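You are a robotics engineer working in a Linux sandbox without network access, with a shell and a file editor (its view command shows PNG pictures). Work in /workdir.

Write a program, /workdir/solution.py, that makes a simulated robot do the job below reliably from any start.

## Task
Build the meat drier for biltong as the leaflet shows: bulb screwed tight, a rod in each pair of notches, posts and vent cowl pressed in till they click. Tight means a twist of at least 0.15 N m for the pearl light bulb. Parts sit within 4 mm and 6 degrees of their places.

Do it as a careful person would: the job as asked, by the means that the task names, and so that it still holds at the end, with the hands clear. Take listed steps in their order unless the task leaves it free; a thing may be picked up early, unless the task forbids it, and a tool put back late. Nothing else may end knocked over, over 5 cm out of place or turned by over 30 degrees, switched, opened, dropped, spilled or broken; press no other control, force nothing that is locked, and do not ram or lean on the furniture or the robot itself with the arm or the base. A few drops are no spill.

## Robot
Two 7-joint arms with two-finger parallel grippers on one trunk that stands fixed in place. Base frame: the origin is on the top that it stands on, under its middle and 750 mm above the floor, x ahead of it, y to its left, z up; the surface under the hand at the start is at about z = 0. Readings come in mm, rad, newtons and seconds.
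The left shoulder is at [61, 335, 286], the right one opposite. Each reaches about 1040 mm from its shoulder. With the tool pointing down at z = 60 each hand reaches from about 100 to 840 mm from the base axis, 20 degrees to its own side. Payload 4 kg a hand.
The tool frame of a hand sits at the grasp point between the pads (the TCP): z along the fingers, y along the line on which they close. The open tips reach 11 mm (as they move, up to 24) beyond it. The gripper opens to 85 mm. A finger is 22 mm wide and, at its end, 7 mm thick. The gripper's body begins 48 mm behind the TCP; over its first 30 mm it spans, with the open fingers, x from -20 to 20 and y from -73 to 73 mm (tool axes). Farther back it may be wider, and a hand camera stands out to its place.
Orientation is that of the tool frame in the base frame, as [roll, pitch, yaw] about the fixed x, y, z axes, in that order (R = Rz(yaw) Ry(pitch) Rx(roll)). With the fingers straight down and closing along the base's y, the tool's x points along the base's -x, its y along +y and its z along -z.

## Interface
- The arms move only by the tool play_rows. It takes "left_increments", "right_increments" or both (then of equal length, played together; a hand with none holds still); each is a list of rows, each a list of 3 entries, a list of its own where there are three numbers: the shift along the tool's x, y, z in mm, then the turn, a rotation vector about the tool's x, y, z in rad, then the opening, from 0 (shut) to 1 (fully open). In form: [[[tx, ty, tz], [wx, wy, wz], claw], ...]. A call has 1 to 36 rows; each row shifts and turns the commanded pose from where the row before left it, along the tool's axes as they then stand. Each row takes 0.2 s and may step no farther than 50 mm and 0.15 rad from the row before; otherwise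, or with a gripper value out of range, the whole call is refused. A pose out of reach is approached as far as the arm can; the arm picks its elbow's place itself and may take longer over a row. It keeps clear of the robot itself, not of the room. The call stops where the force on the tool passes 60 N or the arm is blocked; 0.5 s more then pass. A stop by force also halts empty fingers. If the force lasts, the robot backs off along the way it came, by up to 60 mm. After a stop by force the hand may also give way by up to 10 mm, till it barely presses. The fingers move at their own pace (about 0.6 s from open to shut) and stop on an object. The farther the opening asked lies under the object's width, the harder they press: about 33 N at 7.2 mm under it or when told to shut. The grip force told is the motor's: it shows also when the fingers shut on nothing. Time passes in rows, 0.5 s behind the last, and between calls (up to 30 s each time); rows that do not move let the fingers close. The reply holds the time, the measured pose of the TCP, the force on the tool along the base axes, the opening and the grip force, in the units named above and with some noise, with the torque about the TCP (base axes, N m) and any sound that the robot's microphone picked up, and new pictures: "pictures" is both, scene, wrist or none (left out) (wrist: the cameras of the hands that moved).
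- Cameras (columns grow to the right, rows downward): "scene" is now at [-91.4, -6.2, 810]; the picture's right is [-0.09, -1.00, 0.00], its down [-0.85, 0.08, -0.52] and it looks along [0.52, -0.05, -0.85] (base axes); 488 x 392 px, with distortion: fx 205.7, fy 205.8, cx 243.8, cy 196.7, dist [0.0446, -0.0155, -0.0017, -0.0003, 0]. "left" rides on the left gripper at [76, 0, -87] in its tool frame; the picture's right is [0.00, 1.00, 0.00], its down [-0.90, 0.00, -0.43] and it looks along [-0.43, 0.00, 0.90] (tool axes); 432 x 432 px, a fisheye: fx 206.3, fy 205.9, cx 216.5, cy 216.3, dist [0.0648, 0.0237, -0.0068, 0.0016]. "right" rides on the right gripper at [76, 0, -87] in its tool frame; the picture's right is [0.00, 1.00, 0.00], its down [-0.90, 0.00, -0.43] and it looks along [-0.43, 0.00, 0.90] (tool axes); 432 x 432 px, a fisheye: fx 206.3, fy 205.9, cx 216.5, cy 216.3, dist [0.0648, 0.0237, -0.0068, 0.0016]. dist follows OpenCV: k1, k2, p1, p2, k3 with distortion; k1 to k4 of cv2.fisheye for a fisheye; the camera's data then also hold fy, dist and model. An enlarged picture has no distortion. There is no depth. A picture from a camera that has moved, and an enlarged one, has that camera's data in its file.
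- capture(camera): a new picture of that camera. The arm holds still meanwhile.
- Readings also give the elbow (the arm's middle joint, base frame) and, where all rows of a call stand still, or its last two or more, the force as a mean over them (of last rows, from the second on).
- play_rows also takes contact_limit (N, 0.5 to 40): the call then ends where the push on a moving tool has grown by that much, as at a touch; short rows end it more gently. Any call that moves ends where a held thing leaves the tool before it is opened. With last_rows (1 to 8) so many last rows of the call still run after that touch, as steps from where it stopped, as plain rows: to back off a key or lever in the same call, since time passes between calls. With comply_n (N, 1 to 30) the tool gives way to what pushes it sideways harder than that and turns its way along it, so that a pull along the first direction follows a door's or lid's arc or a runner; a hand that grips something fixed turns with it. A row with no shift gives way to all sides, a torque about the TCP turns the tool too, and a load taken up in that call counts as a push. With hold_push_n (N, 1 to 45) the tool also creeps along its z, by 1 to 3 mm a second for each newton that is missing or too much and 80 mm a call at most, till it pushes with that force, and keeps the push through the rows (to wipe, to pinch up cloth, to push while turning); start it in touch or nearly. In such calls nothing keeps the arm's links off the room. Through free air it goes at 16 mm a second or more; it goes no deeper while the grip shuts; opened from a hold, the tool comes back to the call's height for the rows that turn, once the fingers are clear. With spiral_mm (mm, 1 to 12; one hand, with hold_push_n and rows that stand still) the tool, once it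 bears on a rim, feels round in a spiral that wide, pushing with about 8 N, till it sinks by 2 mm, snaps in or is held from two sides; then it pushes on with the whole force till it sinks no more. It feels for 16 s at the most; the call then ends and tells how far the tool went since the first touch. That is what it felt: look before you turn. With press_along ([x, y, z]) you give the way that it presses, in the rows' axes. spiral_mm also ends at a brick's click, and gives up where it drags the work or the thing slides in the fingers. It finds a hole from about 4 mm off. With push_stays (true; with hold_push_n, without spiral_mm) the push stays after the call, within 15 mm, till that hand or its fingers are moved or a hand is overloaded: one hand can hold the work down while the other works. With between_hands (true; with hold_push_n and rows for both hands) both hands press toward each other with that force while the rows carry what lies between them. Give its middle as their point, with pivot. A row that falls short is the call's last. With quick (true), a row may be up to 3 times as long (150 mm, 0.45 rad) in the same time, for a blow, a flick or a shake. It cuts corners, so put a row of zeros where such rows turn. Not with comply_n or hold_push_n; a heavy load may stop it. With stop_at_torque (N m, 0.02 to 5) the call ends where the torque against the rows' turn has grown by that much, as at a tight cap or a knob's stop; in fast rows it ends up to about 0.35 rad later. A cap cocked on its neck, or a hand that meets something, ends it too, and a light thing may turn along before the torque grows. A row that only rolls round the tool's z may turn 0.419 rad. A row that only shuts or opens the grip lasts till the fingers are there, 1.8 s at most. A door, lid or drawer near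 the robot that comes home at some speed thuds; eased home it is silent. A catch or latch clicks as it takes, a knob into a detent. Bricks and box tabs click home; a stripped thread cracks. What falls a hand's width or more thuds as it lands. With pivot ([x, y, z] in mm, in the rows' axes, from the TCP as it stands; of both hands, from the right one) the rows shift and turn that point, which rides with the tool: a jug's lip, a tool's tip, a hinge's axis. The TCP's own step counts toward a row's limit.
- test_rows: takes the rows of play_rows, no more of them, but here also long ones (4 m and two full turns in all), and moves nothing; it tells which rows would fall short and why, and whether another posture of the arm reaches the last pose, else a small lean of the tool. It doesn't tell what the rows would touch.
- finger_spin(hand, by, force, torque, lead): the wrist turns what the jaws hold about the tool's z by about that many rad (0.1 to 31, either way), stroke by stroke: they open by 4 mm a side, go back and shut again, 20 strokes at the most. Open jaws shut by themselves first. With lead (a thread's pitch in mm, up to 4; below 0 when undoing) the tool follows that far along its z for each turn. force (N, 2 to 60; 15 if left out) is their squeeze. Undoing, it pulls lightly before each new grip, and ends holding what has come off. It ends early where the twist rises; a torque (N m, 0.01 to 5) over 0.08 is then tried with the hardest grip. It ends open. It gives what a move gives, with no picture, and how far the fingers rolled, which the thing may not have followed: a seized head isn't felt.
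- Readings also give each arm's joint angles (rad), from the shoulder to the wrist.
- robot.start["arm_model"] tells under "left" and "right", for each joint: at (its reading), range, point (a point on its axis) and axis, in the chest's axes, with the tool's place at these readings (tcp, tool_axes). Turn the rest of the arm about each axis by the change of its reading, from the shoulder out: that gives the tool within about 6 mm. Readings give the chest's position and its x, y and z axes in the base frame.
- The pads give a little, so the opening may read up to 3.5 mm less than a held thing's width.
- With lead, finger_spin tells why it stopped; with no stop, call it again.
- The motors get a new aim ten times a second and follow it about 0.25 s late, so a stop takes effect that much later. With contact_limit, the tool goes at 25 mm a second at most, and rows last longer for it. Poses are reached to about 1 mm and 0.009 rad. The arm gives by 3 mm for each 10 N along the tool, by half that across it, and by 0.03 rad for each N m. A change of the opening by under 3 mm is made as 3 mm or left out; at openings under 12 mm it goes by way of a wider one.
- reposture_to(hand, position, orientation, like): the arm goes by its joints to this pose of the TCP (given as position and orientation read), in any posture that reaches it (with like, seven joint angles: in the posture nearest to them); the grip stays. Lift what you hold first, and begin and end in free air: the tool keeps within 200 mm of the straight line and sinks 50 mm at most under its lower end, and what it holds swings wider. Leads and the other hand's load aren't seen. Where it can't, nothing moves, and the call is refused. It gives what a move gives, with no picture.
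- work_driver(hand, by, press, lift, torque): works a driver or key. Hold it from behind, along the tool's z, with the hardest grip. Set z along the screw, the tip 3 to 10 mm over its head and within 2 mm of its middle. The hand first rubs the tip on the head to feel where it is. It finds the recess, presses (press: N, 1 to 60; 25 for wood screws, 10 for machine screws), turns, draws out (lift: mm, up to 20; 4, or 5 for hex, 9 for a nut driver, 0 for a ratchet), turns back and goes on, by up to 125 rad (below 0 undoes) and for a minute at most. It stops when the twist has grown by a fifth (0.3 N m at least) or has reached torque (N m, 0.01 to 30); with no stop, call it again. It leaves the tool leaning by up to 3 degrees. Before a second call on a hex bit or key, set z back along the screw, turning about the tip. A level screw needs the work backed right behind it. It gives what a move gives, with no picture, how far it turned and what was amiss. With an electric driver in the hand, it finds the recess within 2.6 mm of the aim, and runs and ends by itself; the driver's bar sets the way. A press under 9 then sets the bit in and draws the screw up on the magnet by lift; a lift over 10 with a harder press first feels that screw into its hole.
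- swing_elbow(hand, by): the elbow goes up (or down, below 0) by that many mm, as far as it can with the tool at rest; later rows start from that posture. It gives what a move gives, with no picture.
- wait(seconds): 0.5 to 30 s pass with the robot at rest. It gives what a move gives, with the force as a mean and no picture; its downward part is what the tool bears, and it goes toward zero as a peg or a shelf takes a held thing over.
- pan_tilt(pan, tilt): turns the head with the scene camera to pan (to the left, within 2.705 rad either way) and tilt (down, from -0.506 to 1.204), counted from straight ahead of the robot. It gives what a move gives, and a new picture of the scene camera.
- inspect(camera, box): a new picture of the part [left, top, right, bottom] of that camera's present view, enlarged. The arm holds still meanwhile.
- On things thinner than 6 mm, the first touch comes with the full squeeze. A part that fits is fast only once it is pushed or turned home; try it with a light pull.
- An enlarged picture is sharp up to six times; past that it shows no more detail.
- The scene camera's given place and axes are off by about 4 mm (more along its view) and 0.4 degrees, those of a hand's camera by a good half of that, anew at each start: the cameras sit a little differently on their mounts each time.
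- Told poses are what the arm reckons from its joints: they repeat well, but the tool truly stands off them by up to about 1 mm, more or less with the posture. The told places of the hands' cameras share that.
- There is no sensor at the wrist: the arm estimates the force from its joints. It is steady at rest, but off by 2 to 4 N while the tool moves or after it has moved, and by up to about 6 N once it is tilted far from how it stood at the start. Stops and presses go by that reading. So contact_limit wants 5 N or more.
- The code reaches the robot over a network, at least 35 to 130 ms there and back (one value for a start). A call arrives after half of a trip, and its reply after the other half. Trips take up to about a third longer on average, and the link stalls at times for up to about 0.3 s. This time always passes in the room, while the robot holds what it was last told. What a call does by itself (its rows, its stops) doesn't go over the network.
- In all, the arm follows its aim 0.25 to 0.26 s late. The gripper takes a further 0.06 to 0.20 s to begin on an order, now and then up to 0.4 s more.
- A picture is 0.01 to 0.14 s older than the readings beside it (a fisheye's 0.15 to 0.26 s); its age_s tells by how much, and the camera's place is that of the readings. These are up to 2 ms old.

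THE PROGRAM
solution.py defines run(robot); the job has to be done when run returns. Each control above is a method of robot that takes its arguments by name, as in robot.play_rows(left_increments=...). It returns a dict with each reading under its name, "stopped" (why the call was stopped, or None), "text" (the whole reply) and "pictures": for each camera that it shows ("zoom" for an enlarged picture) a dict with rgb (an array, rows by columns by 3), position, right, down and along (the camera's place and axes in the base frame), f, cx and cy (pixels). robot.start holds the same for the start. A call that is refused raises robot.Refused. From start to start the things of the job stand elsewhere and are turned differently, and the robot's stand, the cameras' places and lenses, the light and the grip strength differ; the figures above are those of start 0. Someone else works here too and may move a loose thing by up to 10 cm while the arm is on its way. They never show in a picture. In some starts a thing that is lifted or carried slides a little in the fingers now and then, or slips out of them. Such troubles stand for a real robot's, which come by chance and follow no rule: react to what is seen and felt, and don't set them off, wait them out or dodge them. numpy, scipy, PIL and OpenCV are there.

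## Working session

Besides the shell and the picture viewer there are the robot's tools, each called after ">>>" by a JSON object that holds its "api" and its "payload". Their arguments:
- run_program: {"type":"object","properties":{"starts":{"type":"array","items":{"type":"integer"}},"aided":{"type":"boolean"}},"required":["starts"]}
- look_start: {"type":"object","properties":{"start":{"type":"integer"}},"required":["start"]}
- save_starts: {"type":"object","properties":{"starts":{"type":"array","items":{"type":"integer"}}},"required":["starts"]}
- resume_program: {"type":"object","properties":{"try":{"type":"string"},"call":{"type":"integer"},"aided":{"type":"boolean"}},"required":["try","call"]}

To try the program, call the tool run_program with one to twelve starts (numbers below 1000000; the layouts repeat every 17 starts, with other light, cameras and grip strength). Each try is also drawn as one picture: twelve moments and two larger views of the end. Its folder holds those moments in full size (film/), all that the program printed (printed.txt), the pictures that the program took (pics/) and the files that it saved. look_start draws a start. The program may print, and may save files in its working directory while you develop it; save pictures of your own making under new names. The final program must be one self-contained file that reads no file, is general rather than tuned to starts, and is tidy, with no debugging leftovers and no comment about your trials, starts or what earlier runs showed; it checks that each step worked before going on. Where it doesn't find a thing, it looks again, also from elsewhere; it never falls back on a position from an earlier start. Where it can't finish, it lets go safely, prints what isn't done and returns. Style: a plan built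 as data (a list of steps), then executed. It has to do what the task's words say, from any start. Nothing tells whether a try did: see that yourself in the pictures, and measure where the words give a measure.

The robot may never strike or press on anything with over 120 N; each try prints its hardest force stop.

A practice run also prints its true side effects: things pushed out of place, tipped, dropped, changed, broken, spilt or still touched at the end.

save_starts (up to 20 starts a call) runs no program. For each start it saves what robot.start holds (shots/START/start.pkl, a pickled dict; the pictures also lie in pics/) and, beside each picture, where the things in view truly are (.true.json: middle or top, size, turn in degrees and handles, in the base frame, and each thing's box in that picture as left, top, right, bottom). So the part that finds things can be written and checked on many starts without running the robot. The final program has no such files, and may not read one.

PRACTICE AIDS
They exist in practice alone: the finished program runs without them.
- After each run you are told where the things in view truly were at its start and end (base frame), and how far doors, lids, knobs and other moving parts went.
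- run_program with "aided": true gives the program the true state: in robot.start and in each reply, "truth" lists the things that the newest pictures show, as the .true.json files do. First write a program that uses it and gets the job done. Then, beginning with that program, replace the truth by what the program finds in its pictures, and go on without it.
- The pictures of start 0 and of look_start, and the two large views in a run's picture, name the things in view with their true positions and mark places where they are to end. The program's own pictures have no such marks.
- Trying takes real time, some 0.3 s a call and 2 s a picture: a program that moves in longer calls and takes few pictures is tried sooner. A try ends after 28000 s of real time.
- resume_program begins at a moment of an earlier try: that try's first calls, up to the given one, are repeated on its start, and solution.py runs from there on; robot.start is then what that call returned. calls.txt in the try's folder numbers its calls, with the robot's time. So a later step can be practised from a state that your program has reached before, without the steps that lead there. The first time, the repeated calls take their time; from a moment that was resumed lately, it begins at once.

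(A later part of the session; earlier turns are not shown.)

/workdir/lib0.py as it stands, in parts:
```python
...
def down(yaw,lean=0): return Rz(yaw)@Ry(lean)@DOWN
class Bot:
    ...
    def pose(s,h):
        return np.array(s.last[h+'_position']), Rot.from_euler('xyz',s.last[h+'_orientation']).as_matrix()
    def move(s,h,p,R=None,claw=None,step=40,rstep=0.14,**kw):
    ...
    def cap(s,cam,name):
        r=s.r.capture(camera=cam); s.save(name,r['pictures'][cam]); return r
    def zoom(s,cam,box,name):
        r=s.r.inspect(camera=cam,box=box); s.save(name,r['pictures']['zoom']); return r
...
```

>>> {"api": "run_program", "payload": {"starts": [0], "aided": true}}

```text
start 0: the program ran to its end; ended at 1 s after 4 calls; force stops 0; side effects: none; picture: runs/002_start0/film.png
truly, at the start (base frame, mm): bulb guard middle [598.0, -371.0, 59.0], turned 135.0 degrees; end panel middle [285.0, 19.0, 111.0], turned 135.0 degrees; clear side pane middle [203.0, 101.0, 111.0], turned 135.0 degrees; end panel middle [246.0, 58.0, 111.0], turned 135.0 degrees; clear side pane middle [161.0, 143.0, 111.0], turned 135.0 degrees; hanging rod middle [527.0, -52.0, 28.0], turned 135.0 degrees; hanging rod middle [557.0, -22.0, 28.0], turned 135.0 degrees; hanging rod middle [587.0, 7.0, 28.0], turned 135.0 degrees; drier lid middle [775.0, -280.0, 29.0], turned 153.0 degrees; pearl light bulb middle [527.0, -314.0, 47.0], turned 135.0 degrees; corner post middle [410.0, 156.0, 121.0], turned 135.0 degrees; corner post middle [370.0, 195.0, 121.0], turned 135.0 degrees; corner post middle [331.0, 235.0, 121.0], turned 135.0 degrees; corner post middle [291.0, 274.0, 121.0], turned 135.0 degrees; vent cowl middle [699.0, -482.0, 28.0], turned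 77.0 degrees; meat drier leaflet middle [421.0, -469.0, 133.0], turned 127.0 degrees
truly, at the end (base frame, mm): bulb guard middle [598.0, -371.0, 59.0], turned 135.0 degrees; end panel middle [285.0, 19.0, 111.0], turned 135.0 degrees; clear side pane middle [203.0, 101.0, 111.0], turned 135.0 degrees; end panel middle [246.0, 58.0, 111.0], turned 135.0 degrees; clear side pane middle [161.0, 143.0, 111.0], turned 135.0 degrees; hanging rod middle [527.0, -52.0, 28.0], turned 135.0 degrees; hanging rod middle [557.0, -22.0, 28.0], turned 135.0 degrees; hanging rod middle [587.0, 7.0, 28.0], turned 135.0 degrees; drier lid middle [775.0, -280.0, 29.0], turned 153.0 degrees; pearl light bulb middle [527.0, -314.0, 47.0], turned 135.0 degrees; corner post middle [410.0, 156.0, 121.0], turned 135.0 degrees; corner post middle [370.0, 195.0, 121.0], turned 135.0 degrees; corner post middle [331.0, 235.0, 121.0], turned 135.0 degrees; corner post middle [291.0, 274.0, 121.0], turned 135.0 degrees; vent cowl middle [699.0, -482.0, 28.0], turned 77.0 degrees; meat drier leaflet middle [421.0, -469.0, 133.0], turned 127.0 degrees
/workdir/runs/002_start0 ['.link', 'solution.py', 'printed.txt', 'pics']
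0.88 times; it has an f, cx and cy of its own
{'position': array([ 392.3, -276.6,  375.3]), 'right': array([2.2e-03, 1.0e+00, 3.0e-04]), 'down': array([ 0.9023, -0.0021,  0.4312]), 'along': array([ 4.312e-01, -6.000e-04, -9.023e-01]), 'f': 181.8, 'cx': 389.7, 'cy': 389.7, 'age_s': 0.202, 'rgb': (432, 432, 3)}
```

```bash
cd /workdir; ls -R runs/002_start0; cat runs/002_start0/calls.txt; python3 - <<'E'
import cv2,numpy as np
d='runs/002_start0/'
ims=[cv2.resize(cv2.imread(d+n+'.png'),(800,700),interpolation=cv2.INTER_CUBIC) for n in ['leaf0','sc0','sc1','sc2']]
print([cv2.imread(d+n+'.png').shape for n in ['leaf0','sc0','sc1','sc2']])
cv2.imwrite('v/a.png',np.vstack([np.hstack(ims[:2]),np.hstack(ims[2:])]))
E
```

```text
runs/002_start0:
calls.txt
film
film.png
leaf0.pkl
leaf0.png
pics
printed.txt
sc0.pkl
sc0.png
sc1.pkl
sc1.png
sc2.pkl
sc2.png
solution.py

runs/002_start0/film:
00_0s.png
01_0s.png
02_0s.png
03_0s.png
04_0s.png
05_0s.png
06_1s.png
07_1s.png
08_1s.png
09_1s.png
10_1s.png
11_1s.png

runs/002_start0/pics:
000_left.json
000_left.png
000_right.json
000_right.png
000_scene.json
000_scene.png
001_zoom.json
001_zoom.png
002_zoom.json
002_zoom.png
003_zoom.json
003_zoom.png
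004_zoom.json
004_zoom.png
1 0.3 s inspect
2 0.4 s inspect
3 0.5 s inspect
4 0.6 s inspect
[(432, 432, 3), (392, 488, 3), (392, 488, 3), (392, 488, 3)]
```

View /workdir/v/a.png

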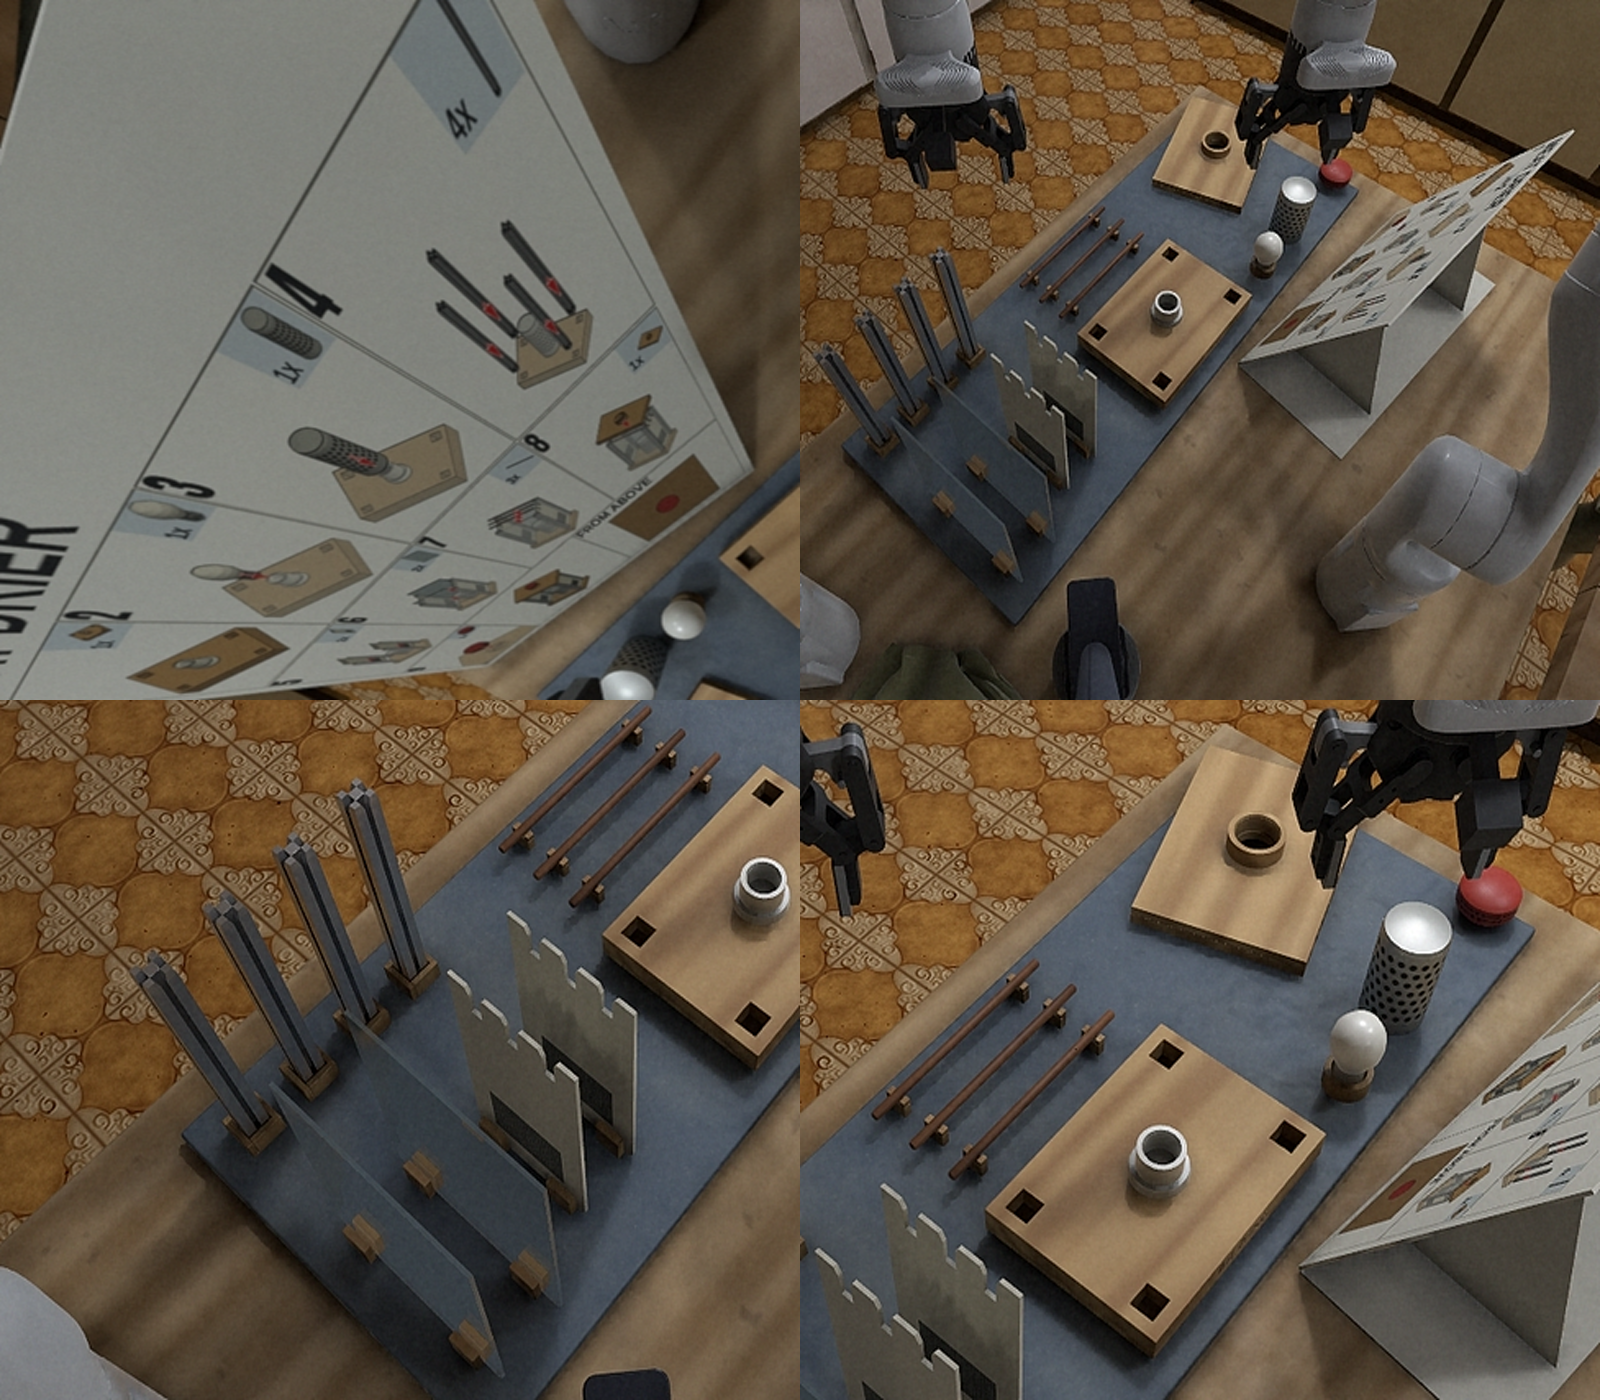

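View /workdir/runs/002_start0/film.png

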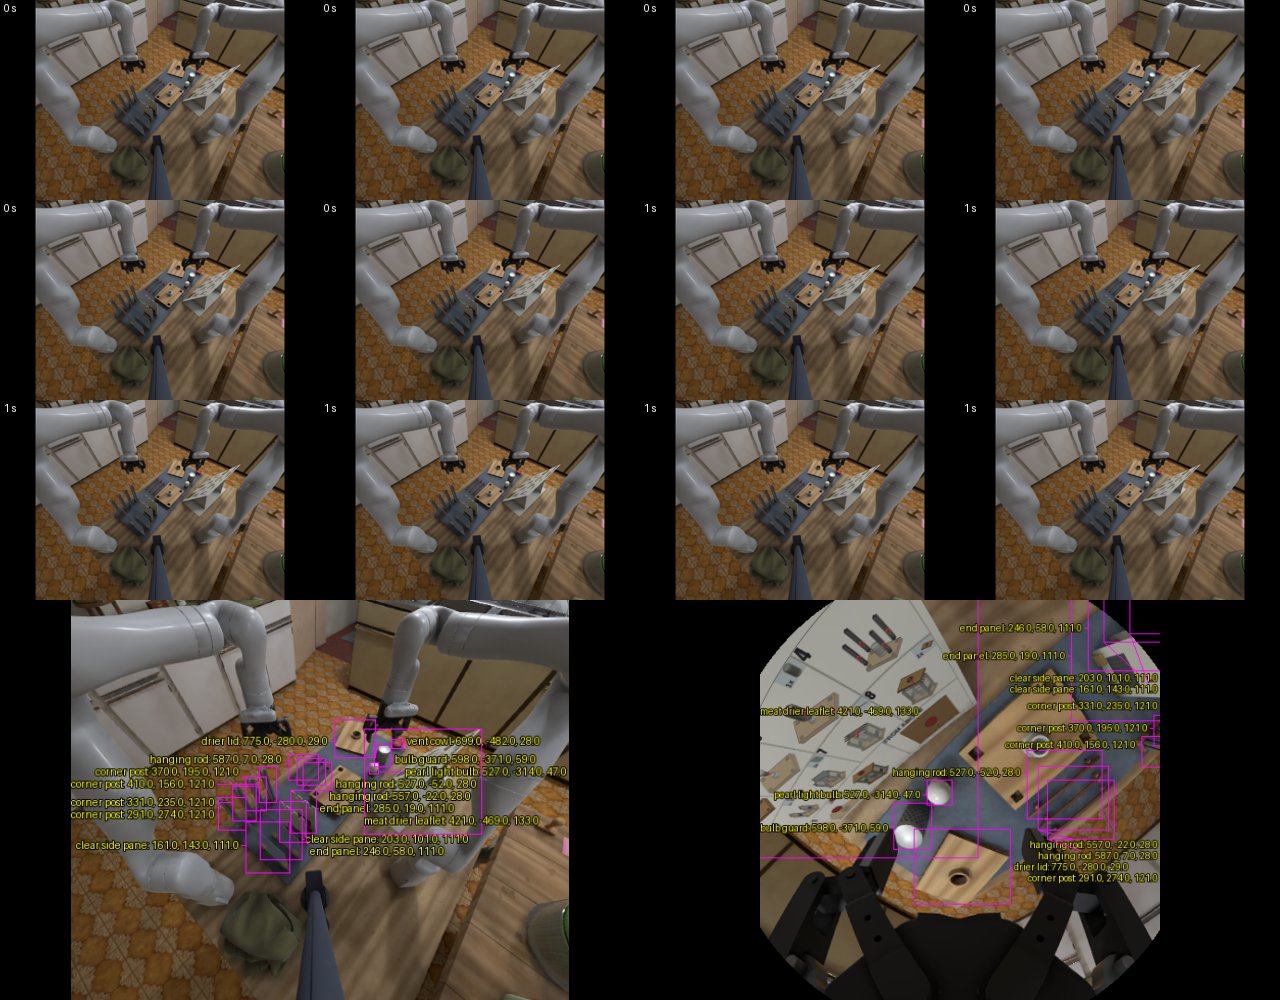

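```bash
cd /workdir; cat > solution.py <<'E'
import sys,os
sys.path.insert(0,'/workdir')
def run(robot):
    from lib0 import Bot,down,np,look_pose
    b=Bot(robot)
    b.move('right',[560,-330,330],down(-70))
    b.move('right',[560,-360,290],down(-143,20))
    r=b.cap('right','l0'); print(r['text']); print(r.get('truth'))
    b.zoom('right',[80,60,350,330],'l1')
    for i in range(3):
        for j in range(3):
            b.zoom('right',[80+80*i,60+80*j,190+80*i,170+80*j],f'z{i}{j}')
E
```

```text
(no output)
```

>>> {"api": "run_program", "payload": {"starts": [0], "aided": true}}

```text
start 0: the program ran to its end; ended at 6 s after 13 calls; force stops 0; side effects: none; picture: runs/003_start0/film.png
truly, at the start (base frame, mm): bulb guard middle [598.0, -371.0, 59.0], turned 135.0 degrees; end panel middle [285.0, 19.0, 111.0], turned 135.0 degrees; clear side pane middle [203.0, 101.0, 111.0], turned 135.0 degrees; end panel middle [246.0, 58.0, 111.0], turned 135.0 degrees; clear side pane middle [161.0, 143.0, 111.0], turned 135.0 degrees; hanging rod middle [527.0, -52.0, 28.0], turned 135.0 degrees; hanging rod middle [557.0, -22.0, 28.0], turned 135.0 degrees; hanging rod middle [587.0, 7.0, 28.0], turned 135.0 degrees; drier lid middle [775.0, -280.0, 29.0], turned 153.0 degrees; pearl light bulb middle [527.0, -314.0, 47.0], turned 135.0 degrees; corner post middle [410.0, 156.0, 121.0], turned 135.0 degrees; corner post middle [370.0, 195.0, 121.0], turned 135.0 degrees; corner post middle [331.0, 235.0, 121.0], turned 135.0 degrees; corner post middle [291.0, 274.0, 121.0], turned 135.0 degrees; vent cowl middle [699.0, -482.0, 28.0], turned 77.0 degrees; meat drier leaflet middle [421.0, -469.0, 133.0], turned 127.0 degrees
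truly, at the end (base frame, mm): bulb guard middle [598.0, -371.0, 59.0], turned 135.0 degrees; end panel middle [285.0, 19.0, 111.0], turned 135.0 degrees; clear side pane middle [203.0, 101.0, 111.0], turned 135.0 degrees; end panel middle [246.0, 58.0, 111.0], turned 135.0 degrees; clear side pane middle [161.0, 143.0, 111.0], turned 135.0 degrees; hanging rod middle [527.0, -52.0, 28.0], turned 135.0 degrees; hanging rod middle [557.0, -22.0, 28.0], turned 135.0 degrees; hanging rod middle [587.0, 7.0, 28.0], turned 135.0 degrees; drier lid middle [775.0, -280.0, 29.0], turned 153.0 degrees; pearl light bulb middle [527.0, -314.0, 47.0], turned 135.0 degrees; corner post middle [410.0, 156.0, 121.0], turned 135.0 degrees; corner post middle [370.0, 195.0, 121.0], turned 135.0 degrees; corner post middle [331.0, 235.0, 121.0], turned 135.0 degrees; corner post middle [291.0, 274.0, 121.0], turned 135.0 degrees; vent cowl middle [699.0, -482.0, 28.0], turned 77.0 degrees; meat drier leaflet middle [421.0, -469.0, 133.0], turned 127.0 degrees
right -> [ 560. -330.  330.] at [560.1, -330.3, 329.0] None [-0.454, 0.595, -0.88, 1.166, 0.447, 1.569, 1.585]
right -> [ 560. -360.  290.] at [560.2, -359.8, 291.2] None [-0.726, 0.401, -0.719, 1.578, 0.033, 0.988, 0.716]
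taken
[{'name': 'bulb guard', 'centre': [598.0, -371.0, 59.0], 'size': [57.0, 57.0, 94.0], 'yaw': 135.0, 'tilt': 0, 'foot_top_z': [12.0, 106.0]}, {'name': 'end panel', 'centre': [285.0, 19.0, 111.0], 'size': [3.0, 110.0, 198.0], 'yaw': 135.0, 'tilt': 2, 'foot_top_z': [12.0, 210.0]}, {'name': 'clear side pane', 'centre': [203.0, 101.0, 111.0], 'size': [3.0, 170.0, 198.0], 'yaw': 135.0, 'tilt': 2, 'foot_top_z': [12.0, 210.0]}, {'name': 'end panel', 'centre': [246.0, 58.0, 111.0], 'size': [3.0, 110.0, 198.0], 'yaw': 135.0, 'tilt': 2, 'foot_top_z': [12.0, 210.0]}, {'name': 'clear side pane', 'centre': [161.0, 143.0, 111.0], 'size': [3.0, 170.0, 198.0], 'yaw': 135.0, 'tilt': 2, 'foot_top_z': [12.0, 210.0]}, {'name': 'hanging rod', 'centre': [527.0, -52.0, 28.0], 'size': [204.0, 8.0, 8.0], 'yaw': 135.0, 'tilt': 15, 'foot_top_z': [23.0, 33.0]}, {'name': 'hanging rod', 'centre': [557.0, -22.0, 28.0], 'size': [204.0, 8.0, 8.0], 'yaw': 135.0, 'tilt': 15, 'foot_top_z': [23.0, 33.0]}, {'name': 'hanging rod', 'centre': [587.0, 7.0, 28.0], 'size': [204.0, 8.0, 8.0], 'yaw': 135.0, 'tilt': 15, 'foot_top_z': [23.0, 33.0]}, {'name': 'drier lid', 'centre': [775.0, -280.0, 29.0], 'size': [224.0, 164.0, 33.0], 'yaw': 153.0, 'tilt': 0, 'foot_top_z': [12.0, 45.0]}, {'name': 'pearl light bulb', 'centre': [527.0, -314.0, 47.0], 'size': [45.0, 45.0, 70.0], 'yaw': 135.0, 'tilt': 0, 'foot_top_z': [12.0, 82.0]}, {'name': 'corner post', 'centre': [410.0, 156.0, 121.0], 'size': [20.0, 20.0, 218.0], 'yaw': 135.0, 'tilt': 0, 'foot_top_z': [12.0, 230.0]}, {'name': 'corner post', 'centre': [370.0, 195.0, 121.0], 'size': [20.0, 20.0, 218.0], 'yaw': 135.0, 'tilt': 0, 'foot_top_z': [12.0, 230.0]}, {'name': 'corner post', 'centre': [331.0, 235.0, 121.0], 'size': [20.0, 20.0, 218.0], 'yaw': 135.0, 'tilt': 0, 'foot_top_z':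 [12.0, 230.0]}, {'name': 'corner post', 'centre': [291.0, 274.0, 121.0], 'size': [20.0, 20.0, 218.0], 'yaw': 135.0, 'tilt': 0, 'foot_top_z': [12.0, 230.0]}, {'name': 'vent cowl', 'centre': [699.0, -482.0, 28.0], 'size': [56.0, 56.0, 31.0], 'yaw': 77.0, 'tilt': 0, 'foot_top_z': [12.0, 43.0]}, {'name': 'meat drier leaflet', 'centre': [421.0, -469.0, 133.0], 'size': [420.0, 193.0, 265.0], 'yaw': 127.0, 'tilt': 0, 'foot_top_z': [0.0, 265.0]}]
```

```bash
cd /workdir; cat > mont.py <<'E'
import cv2,numpy as np,sys,glob
def mont(files,out='v/a.png',cols=3,size=500,rot=False,label=True):
    ims=[]
    for f in files:
        im=cv2.imread(f) if isinstance(f,str) else f
        if rot: im=im[::-1,::-1]
        s=size/max(im.shape[:2])
        im=cv2.resize(im,None,fx=s,fy=s,interpolation=cv2.INTER_CUBIC if s>1 else cv2.INTER_AREA)
        c=np.zeros((size,size,3),np.uint8); c[:im.shape[0],:im.shape[1]]=im[:size,:size]
        if label and isinstance(f,str): cv2.putText(c,f.split('/')[-1][:-4],(3,14),0,0.5,(0,255,255),1)
        ims.append(c)
    while len(ims)%cols: ims.append(ims[0]*0)
    cv2.imwrite(out,np.vstack([np.hstack(ims[i:i+cols]) for i in range(0,len(ims),cols)]))
if __name__=='__main__':
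    mont(sys.argv[3:],cols=int(sys.argv[1]),size=int(sys.argv[2]))
E
python3 -c "
from mont import *
d='runs/003_start0/'
mont([d+f'z{i}{j}.png' for j in (2,1,0) for i in (2,1,0)],rot=True,size=500)
mont([d+'l0.png',d+'l1.png'],'v/b.png',rot=True,size=700,cols=2)"
```

```text
(no output)
```

View /workdir/v/a.png

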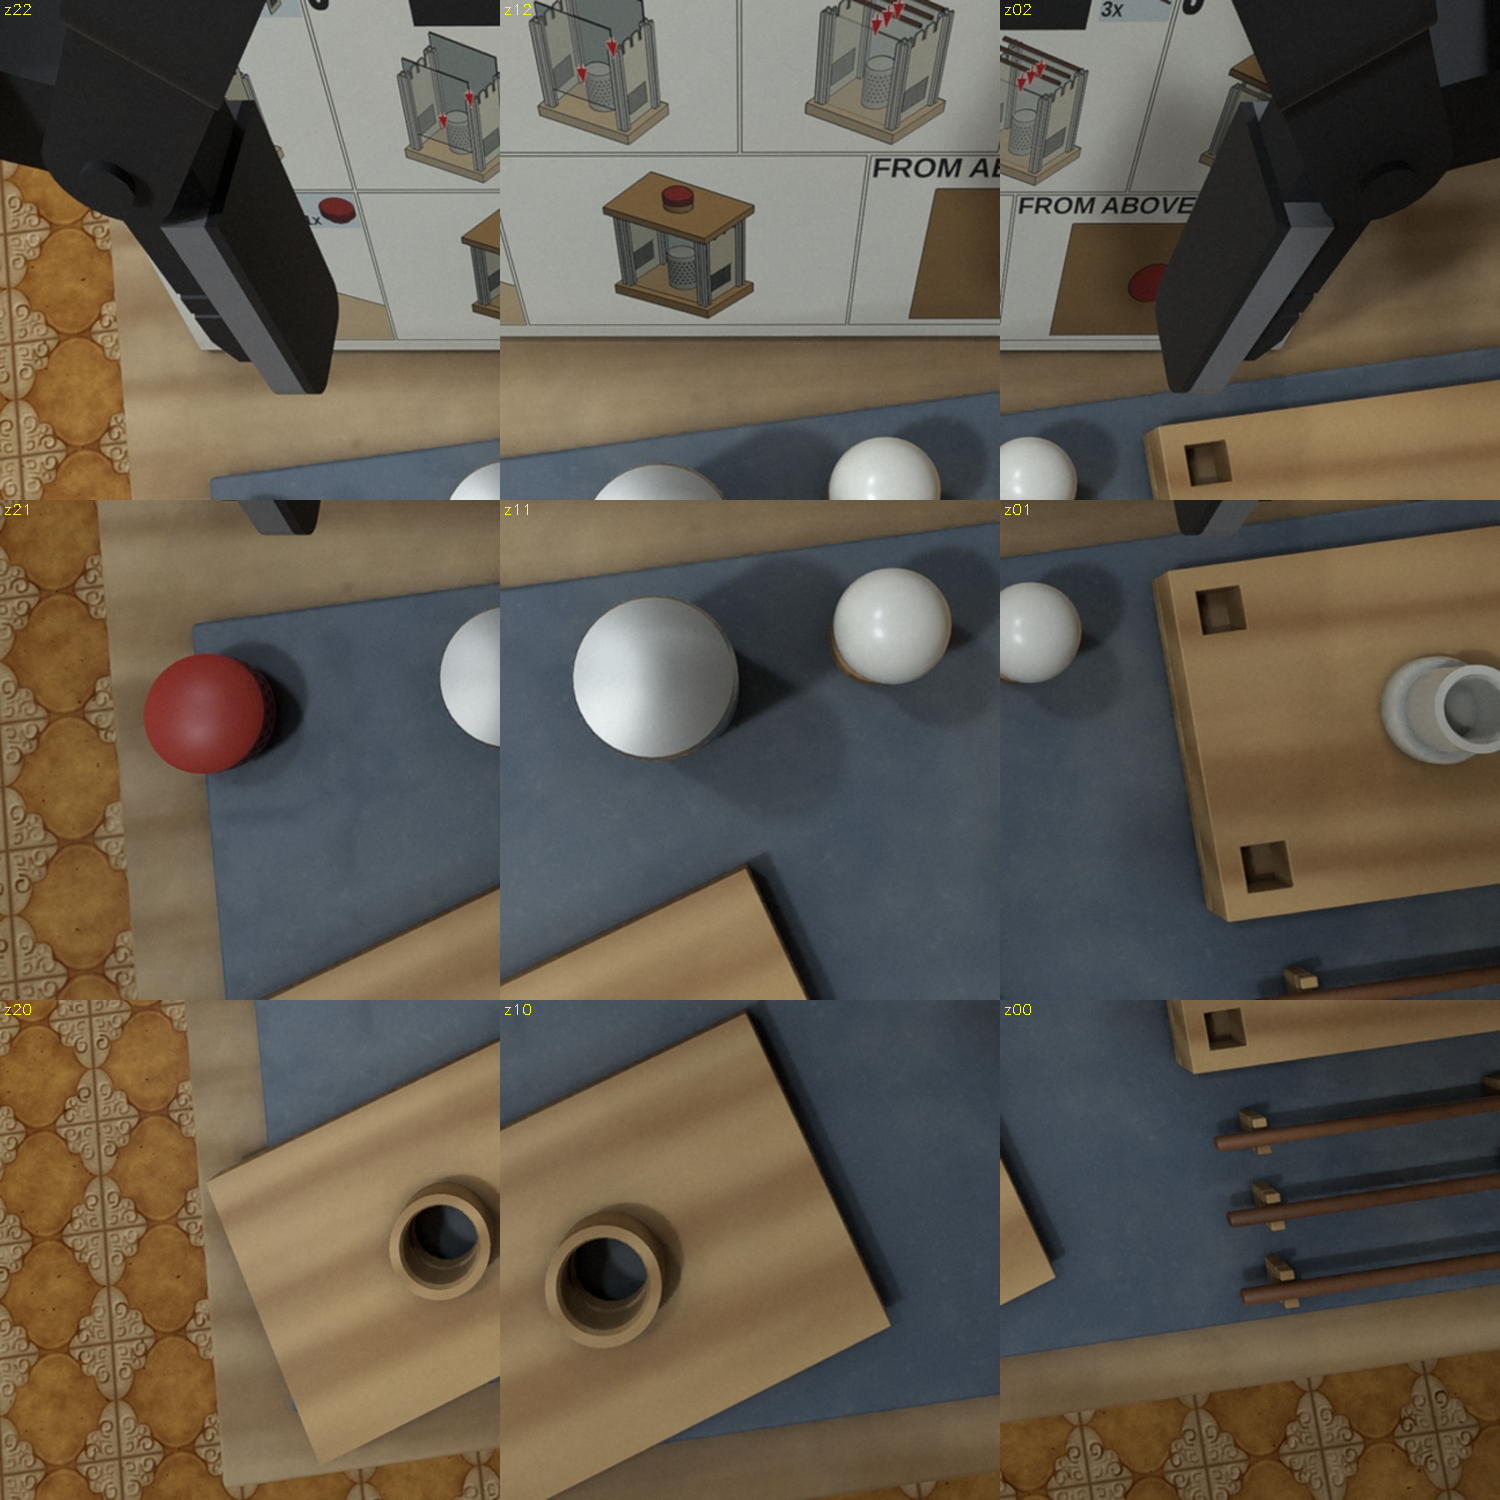

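View /workdir/v/b.png

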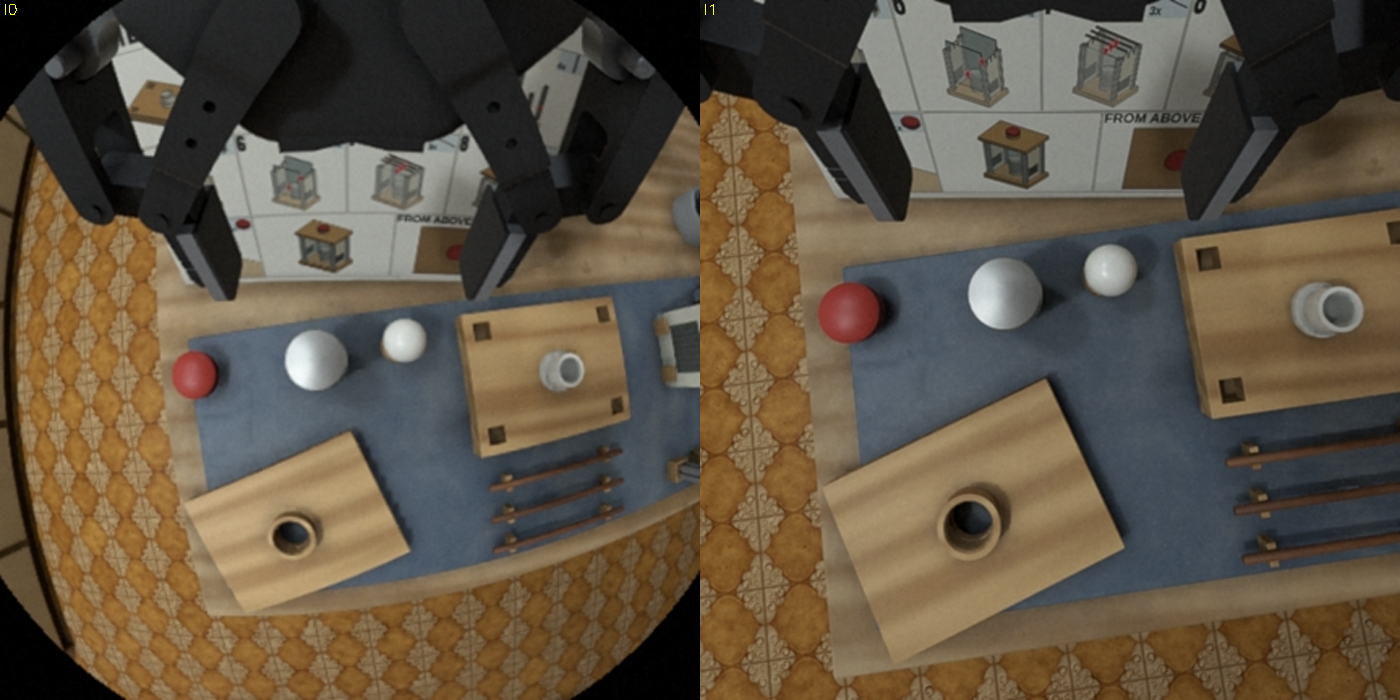

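```bash
cd /workdir; cat > solution.py <<'E'
import sys,os
sys.path.insert(0,'/workdir')
def run(robot):
    from lib0 import Bot,down,np,look_pose
    b=Bot(robot)
    b.move('right',[560,-330,330],down(-70))
    b.move('right',[570,-360,330],down(-143,-45))
    r=b.cap('right','l0')
    b.zoom('right',[100,60,332,270],'l1')
    for i in range(3):
        for j in range(3):
            b.zoom('right',[110+65*i,90+50*j,195+65*i,175+50*j],f'z{i}{j}')
E
```

```text
(no output)
```

>>> {"api": "run_program", "payload": {"starts": [0]}}

```text
start 0: the program ran to its end; ended at 7 s after 13 calls; force stops 0; side effects: none; picture: runs/004_start0/film.png
truly, at the start (base frame, mm): bulb guard middle [598.0, -371.0, 59.0], turned 135.0 degrees; end panel middle [285.0, 19.0, 111.0], turned 135.0 degrees; clear side pane middle [203.0, 101.0, 111.0], turned 135.0 degrees; end panel middle [246.0, 58.0, 111.0], turned 135.0 degrees; clear side pane middle [161.0, 143.0, 111.0], turned 135.0 degrees; hanging rod middle [527.0, -52.0, 28.0], turned 135.0 degrees; hanging rod middle [557.0, -22.0, 28.0], turned 135.0 degrees; hanging rod middle [587.0, 7.0, 28.0], turned 135.0 degrees; drier lid middle [775.0, -280.0, 29.0], turned 153.0 degrees; pearl light bulb middle [527.0, -314.0, 47.0], turned 135.0 degrees; corner post middle [410.0, 156.0, 121.0], turned 135.0 degrees; corner post middle [370.0, 195.0, 121.0], turned 135.0 degrees; corner post middle [331.0, 235.0, 121.0], turned 135.0 degrees; corner post middle [291.0, 274.0, 121.0], turned 135.0 degrees; vent cowl middle [699.0, -482.0, 28.0], turned 77.0 degrees; meat drier leaflet middle [421.0, -469.0, 133.0], turned 127.0 degrees
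truly, at the end (base frame, mm): bulb guard middle [598.0, -371.0, 59.0], turned 135.0 degrees; end panel middle [285.0, 19.0, 111.0], turned 135.0 degrees; clear side pane middle [203.0, 101.0, 111.0], turned 135.0 degrees; end panel middle [246.0, 58.0, 111.0], turned 135.0 degrees; clear side pane middle [161.0, 143.0, 111.0], turned 135.0 degrees; hanging rod middle [527.0, -52.0, 28.0], turned 135.0 degrees; hanging rod middle [557.0, -22.0, 28.0], turned 135.0 degrees; hanging rod middle [587.0, 7.0, 28.0], turned 135.0 degrees; drier lid middle [775.0, -280.0, 29.0], turned 153.0 degrees; pearl light bulb middle [527.0, -314.0, 47.0], turned 135.0 degrees; corner post middle [410.0, 156.0, 121.0], turned 135.0 degrees; corner post middle [370.0, 195.0, 121.0], turned 135.0 degrees; corner post middle [331.0, 235.0, 121.0], turned 135.0 degrees; corner post middle [291.0, 274.0, 121.0], turned 135.0 degrees; vent cowl middle [699.0, -482.0, 28.0], turned 77.0 degrees; meat drier leaflet middle [421.0, -469.0, 133.0], turned 127.0 degrees
right -> [ 560. -330.  330.] at [560.0, -329.8, 328.8] None [-0.456, 0.6, -0.881, 1.161, 0.443, 1.573, 1.588]
right -> [ 570. -360.  330.] at [567.2, -352.1, 332.3] None [0.311, 0.859, 0.463, 0.656, 0.134, 2.051, 1.107]
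```

```bash
cd /workdir; python3 -c "
from mont import *
d='runs/004_start0/'
mont([d+f'z{i}{j}.png' for j in (2,1,0) for i in (2,1,0)],rot=True,size=500)
mont([d+'l0.png',d+'l1.png'],'v/b.png',rot=True,size=700,cols=2)"
```

```text
(no output)
```

View /workdir/v/a.png

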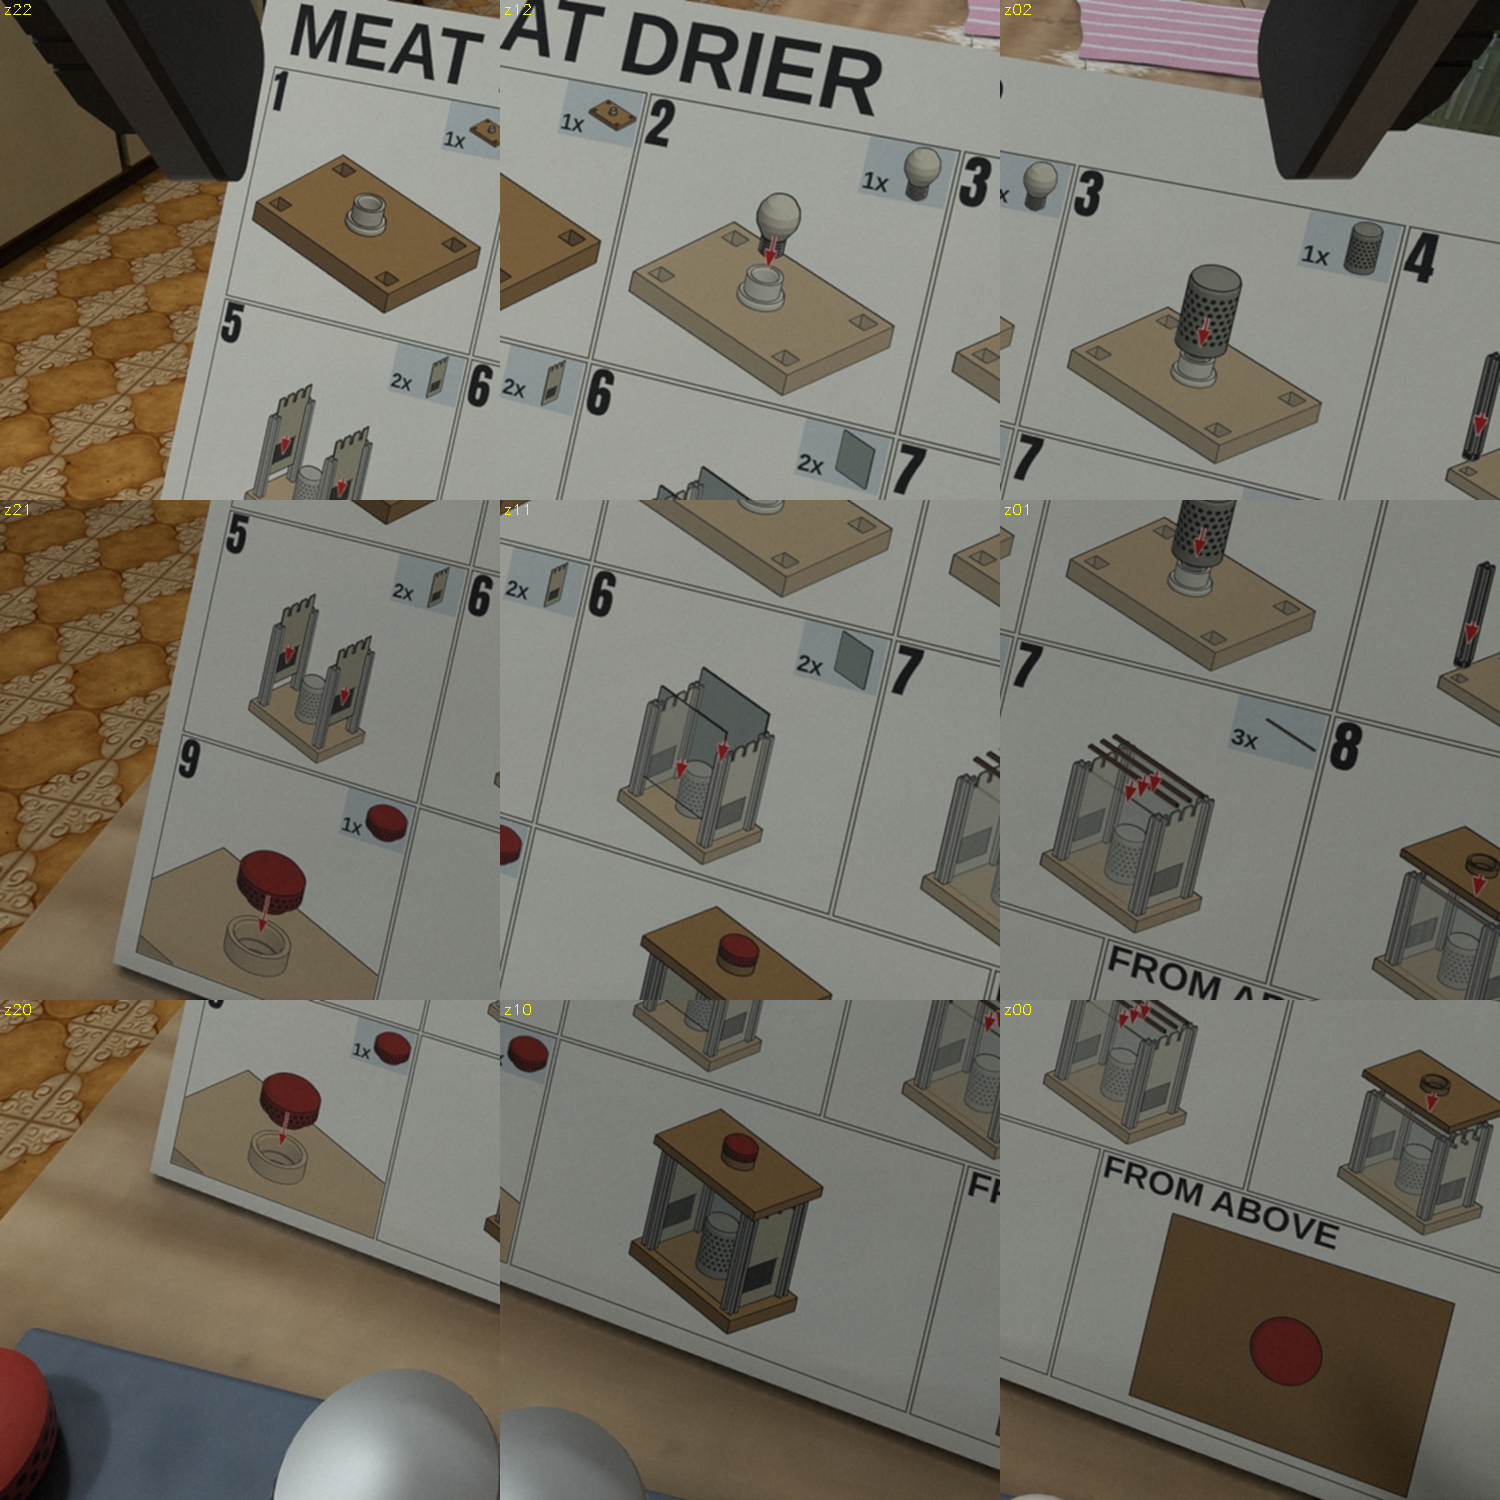

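```bash
cd /workdir; cat >> lib0.py <<'E'

O=np.array([484.,-95,0]); U=np.array([-1,1,0])/2**.5; V=np.array([-1,-1,0])/2**.5
def W(u,v,z): return O+u*U+v*V+np.array([0,0,z])
def project(pic,P):
    P=np.atleast_2d(P)-pic['position']
    x,y,z=P@pic['right'],P@pic['down'],P@pic['along']
    m=pic.get('model'); d=pic.get('dist')
    if m=='fisheye':
        r=np.hypot(x,y); t=np.arctan2(r,z)
        s=t*(1+d[0]*t**2+d[1]*t**4+d[2]*t**6+d[3]*t**8)/np.maximum(r,1e-9); a,b=x*s,y*s
    else:
        a,b=x/z,y/z
        if m=='radial':
            r2=a*a+b*b; k=1+d[0]*r2+d[1]*r2**2+d[4]*r2**3
            a,b=a*k+2*d[2]*a*b+d[3]*(r2+2*a*a),b*k+d[2]*(r2+2*b*b)+2*d[3]*a*b
    return np.stack([pic['f']*a+pic['cx'],pic.get('fy',pic['f'])*b+pic['cy']],1)
def campic(b,h):
    p,R=b.pose(h); m=dict(b.r.start['pictures'][h])
    m['position']=p+R@np.array([76,0,-87.]); m['right']=R@[0,1,0]; m['down']=R@[-.9023,0,-.431]; m['along']=R@[-.431,0,.9023]
    return m
def zoom_at(b,h,P,half,name):
    m=campic(b,h); c=project(m,P)[0]; d=np.linalg.norm(P-m['position']); r=max(half/d*206,8)
    box=[int(max(0,c[0]-r)),int(max(0,c[1]-r)),int(min(432,c[0]+r)),int(min(432,c[1]+r))]
    res=b.zoom(h,box,name); z=res['pictures']['zoom']; print(name,box,res['text'][:12],z['f'],z['cx'],z['cy'],z['along'])
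E
cat > solution.py <<'E'
import sys,os
sys.path.insert(0,'/workdir')
from lib0 import *
def run(robot):
    b=Bot(robot)
    b.move('left',[350,400,380],down(0))
    R=down(45)
    b.move('right',W(0,20,200),R)
    for i in range(3):
        b.last=robot.play_rows(right_increments=[[[0,0,0],[0,0,0],1]]); print(b.last['t'],b.last['right_position'],b.last['right_orientation'])
    for i in range(5):
        b.last=robot.play_rows(right_increments=[[[0.3,0,0],[0,0,0],1]]); print(b.last['t'],b.last['right_position'],b.last['right_orientation'])
    for i in range(5):
        b.last=robot.play_rows(right_increments=[[[0,0,0],[0.002,0,0],1]]); print(b.last['t'],b.last['right_position'],b.last['right_orientation'])
    print(b.last['text'])
    b.cap('right','a0')
    zoom_at(b,'right',W(0,65,40),130,'a1')
    zoom_at(b,'right',W(0,65,60),35,'a2')
    zoom_at(b,'right',W(90,125,38),25,'a3')
    zoom_at(b,'right',W(-90,5,38),25,'a4')
    zoom_at(b,'right',W(80,-61,28),30,'a5')
    zoom_at(b,'right',W(-185,125,47),50,'a6')
    zoom_at(b,'right',W(-276,115,59),70,'a7')
    zoom_at(b,'right',W(221,60,111),110,'a8')
    b.move('right',W(0,20,300),R)
    b.move('right',W(250,-170,300),R)
    b.cap('right','b0')
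    zoom_at(b,'right',W(230,-125,230),20,'b1')
    zoom_at(b,'right',W(286,-125,230),20,'b2')
    zoom_at(b,'right',W(230,-125,25),35,'b3')
    b.move('right',W(250,40,300),R)
    b.cap('right','c0')
    zoom_at(b,'right',W(221,60,205),60,'c1')
    zoom_at(b,'right',W(337,60,205),90,'c2')
    zoom_at(b,'right',W(337,60,20),90,'c3')
    b.move('right',W(120,60,290),down(135))
    b.cap('right','d0')
    b.move('right',W(180,60,290),down(-45))
    b.cap('right','e0')
    zoom_at(b,'right',W(221,60,205),60,'e1')
    zoom_at(b,'right',W(221,60,20),70,'e2')
    zoom_at(b,'right',W(230,-125,25),35,'e3')
    b.cap('scene','s0')
E
```

```text
(no output)
```

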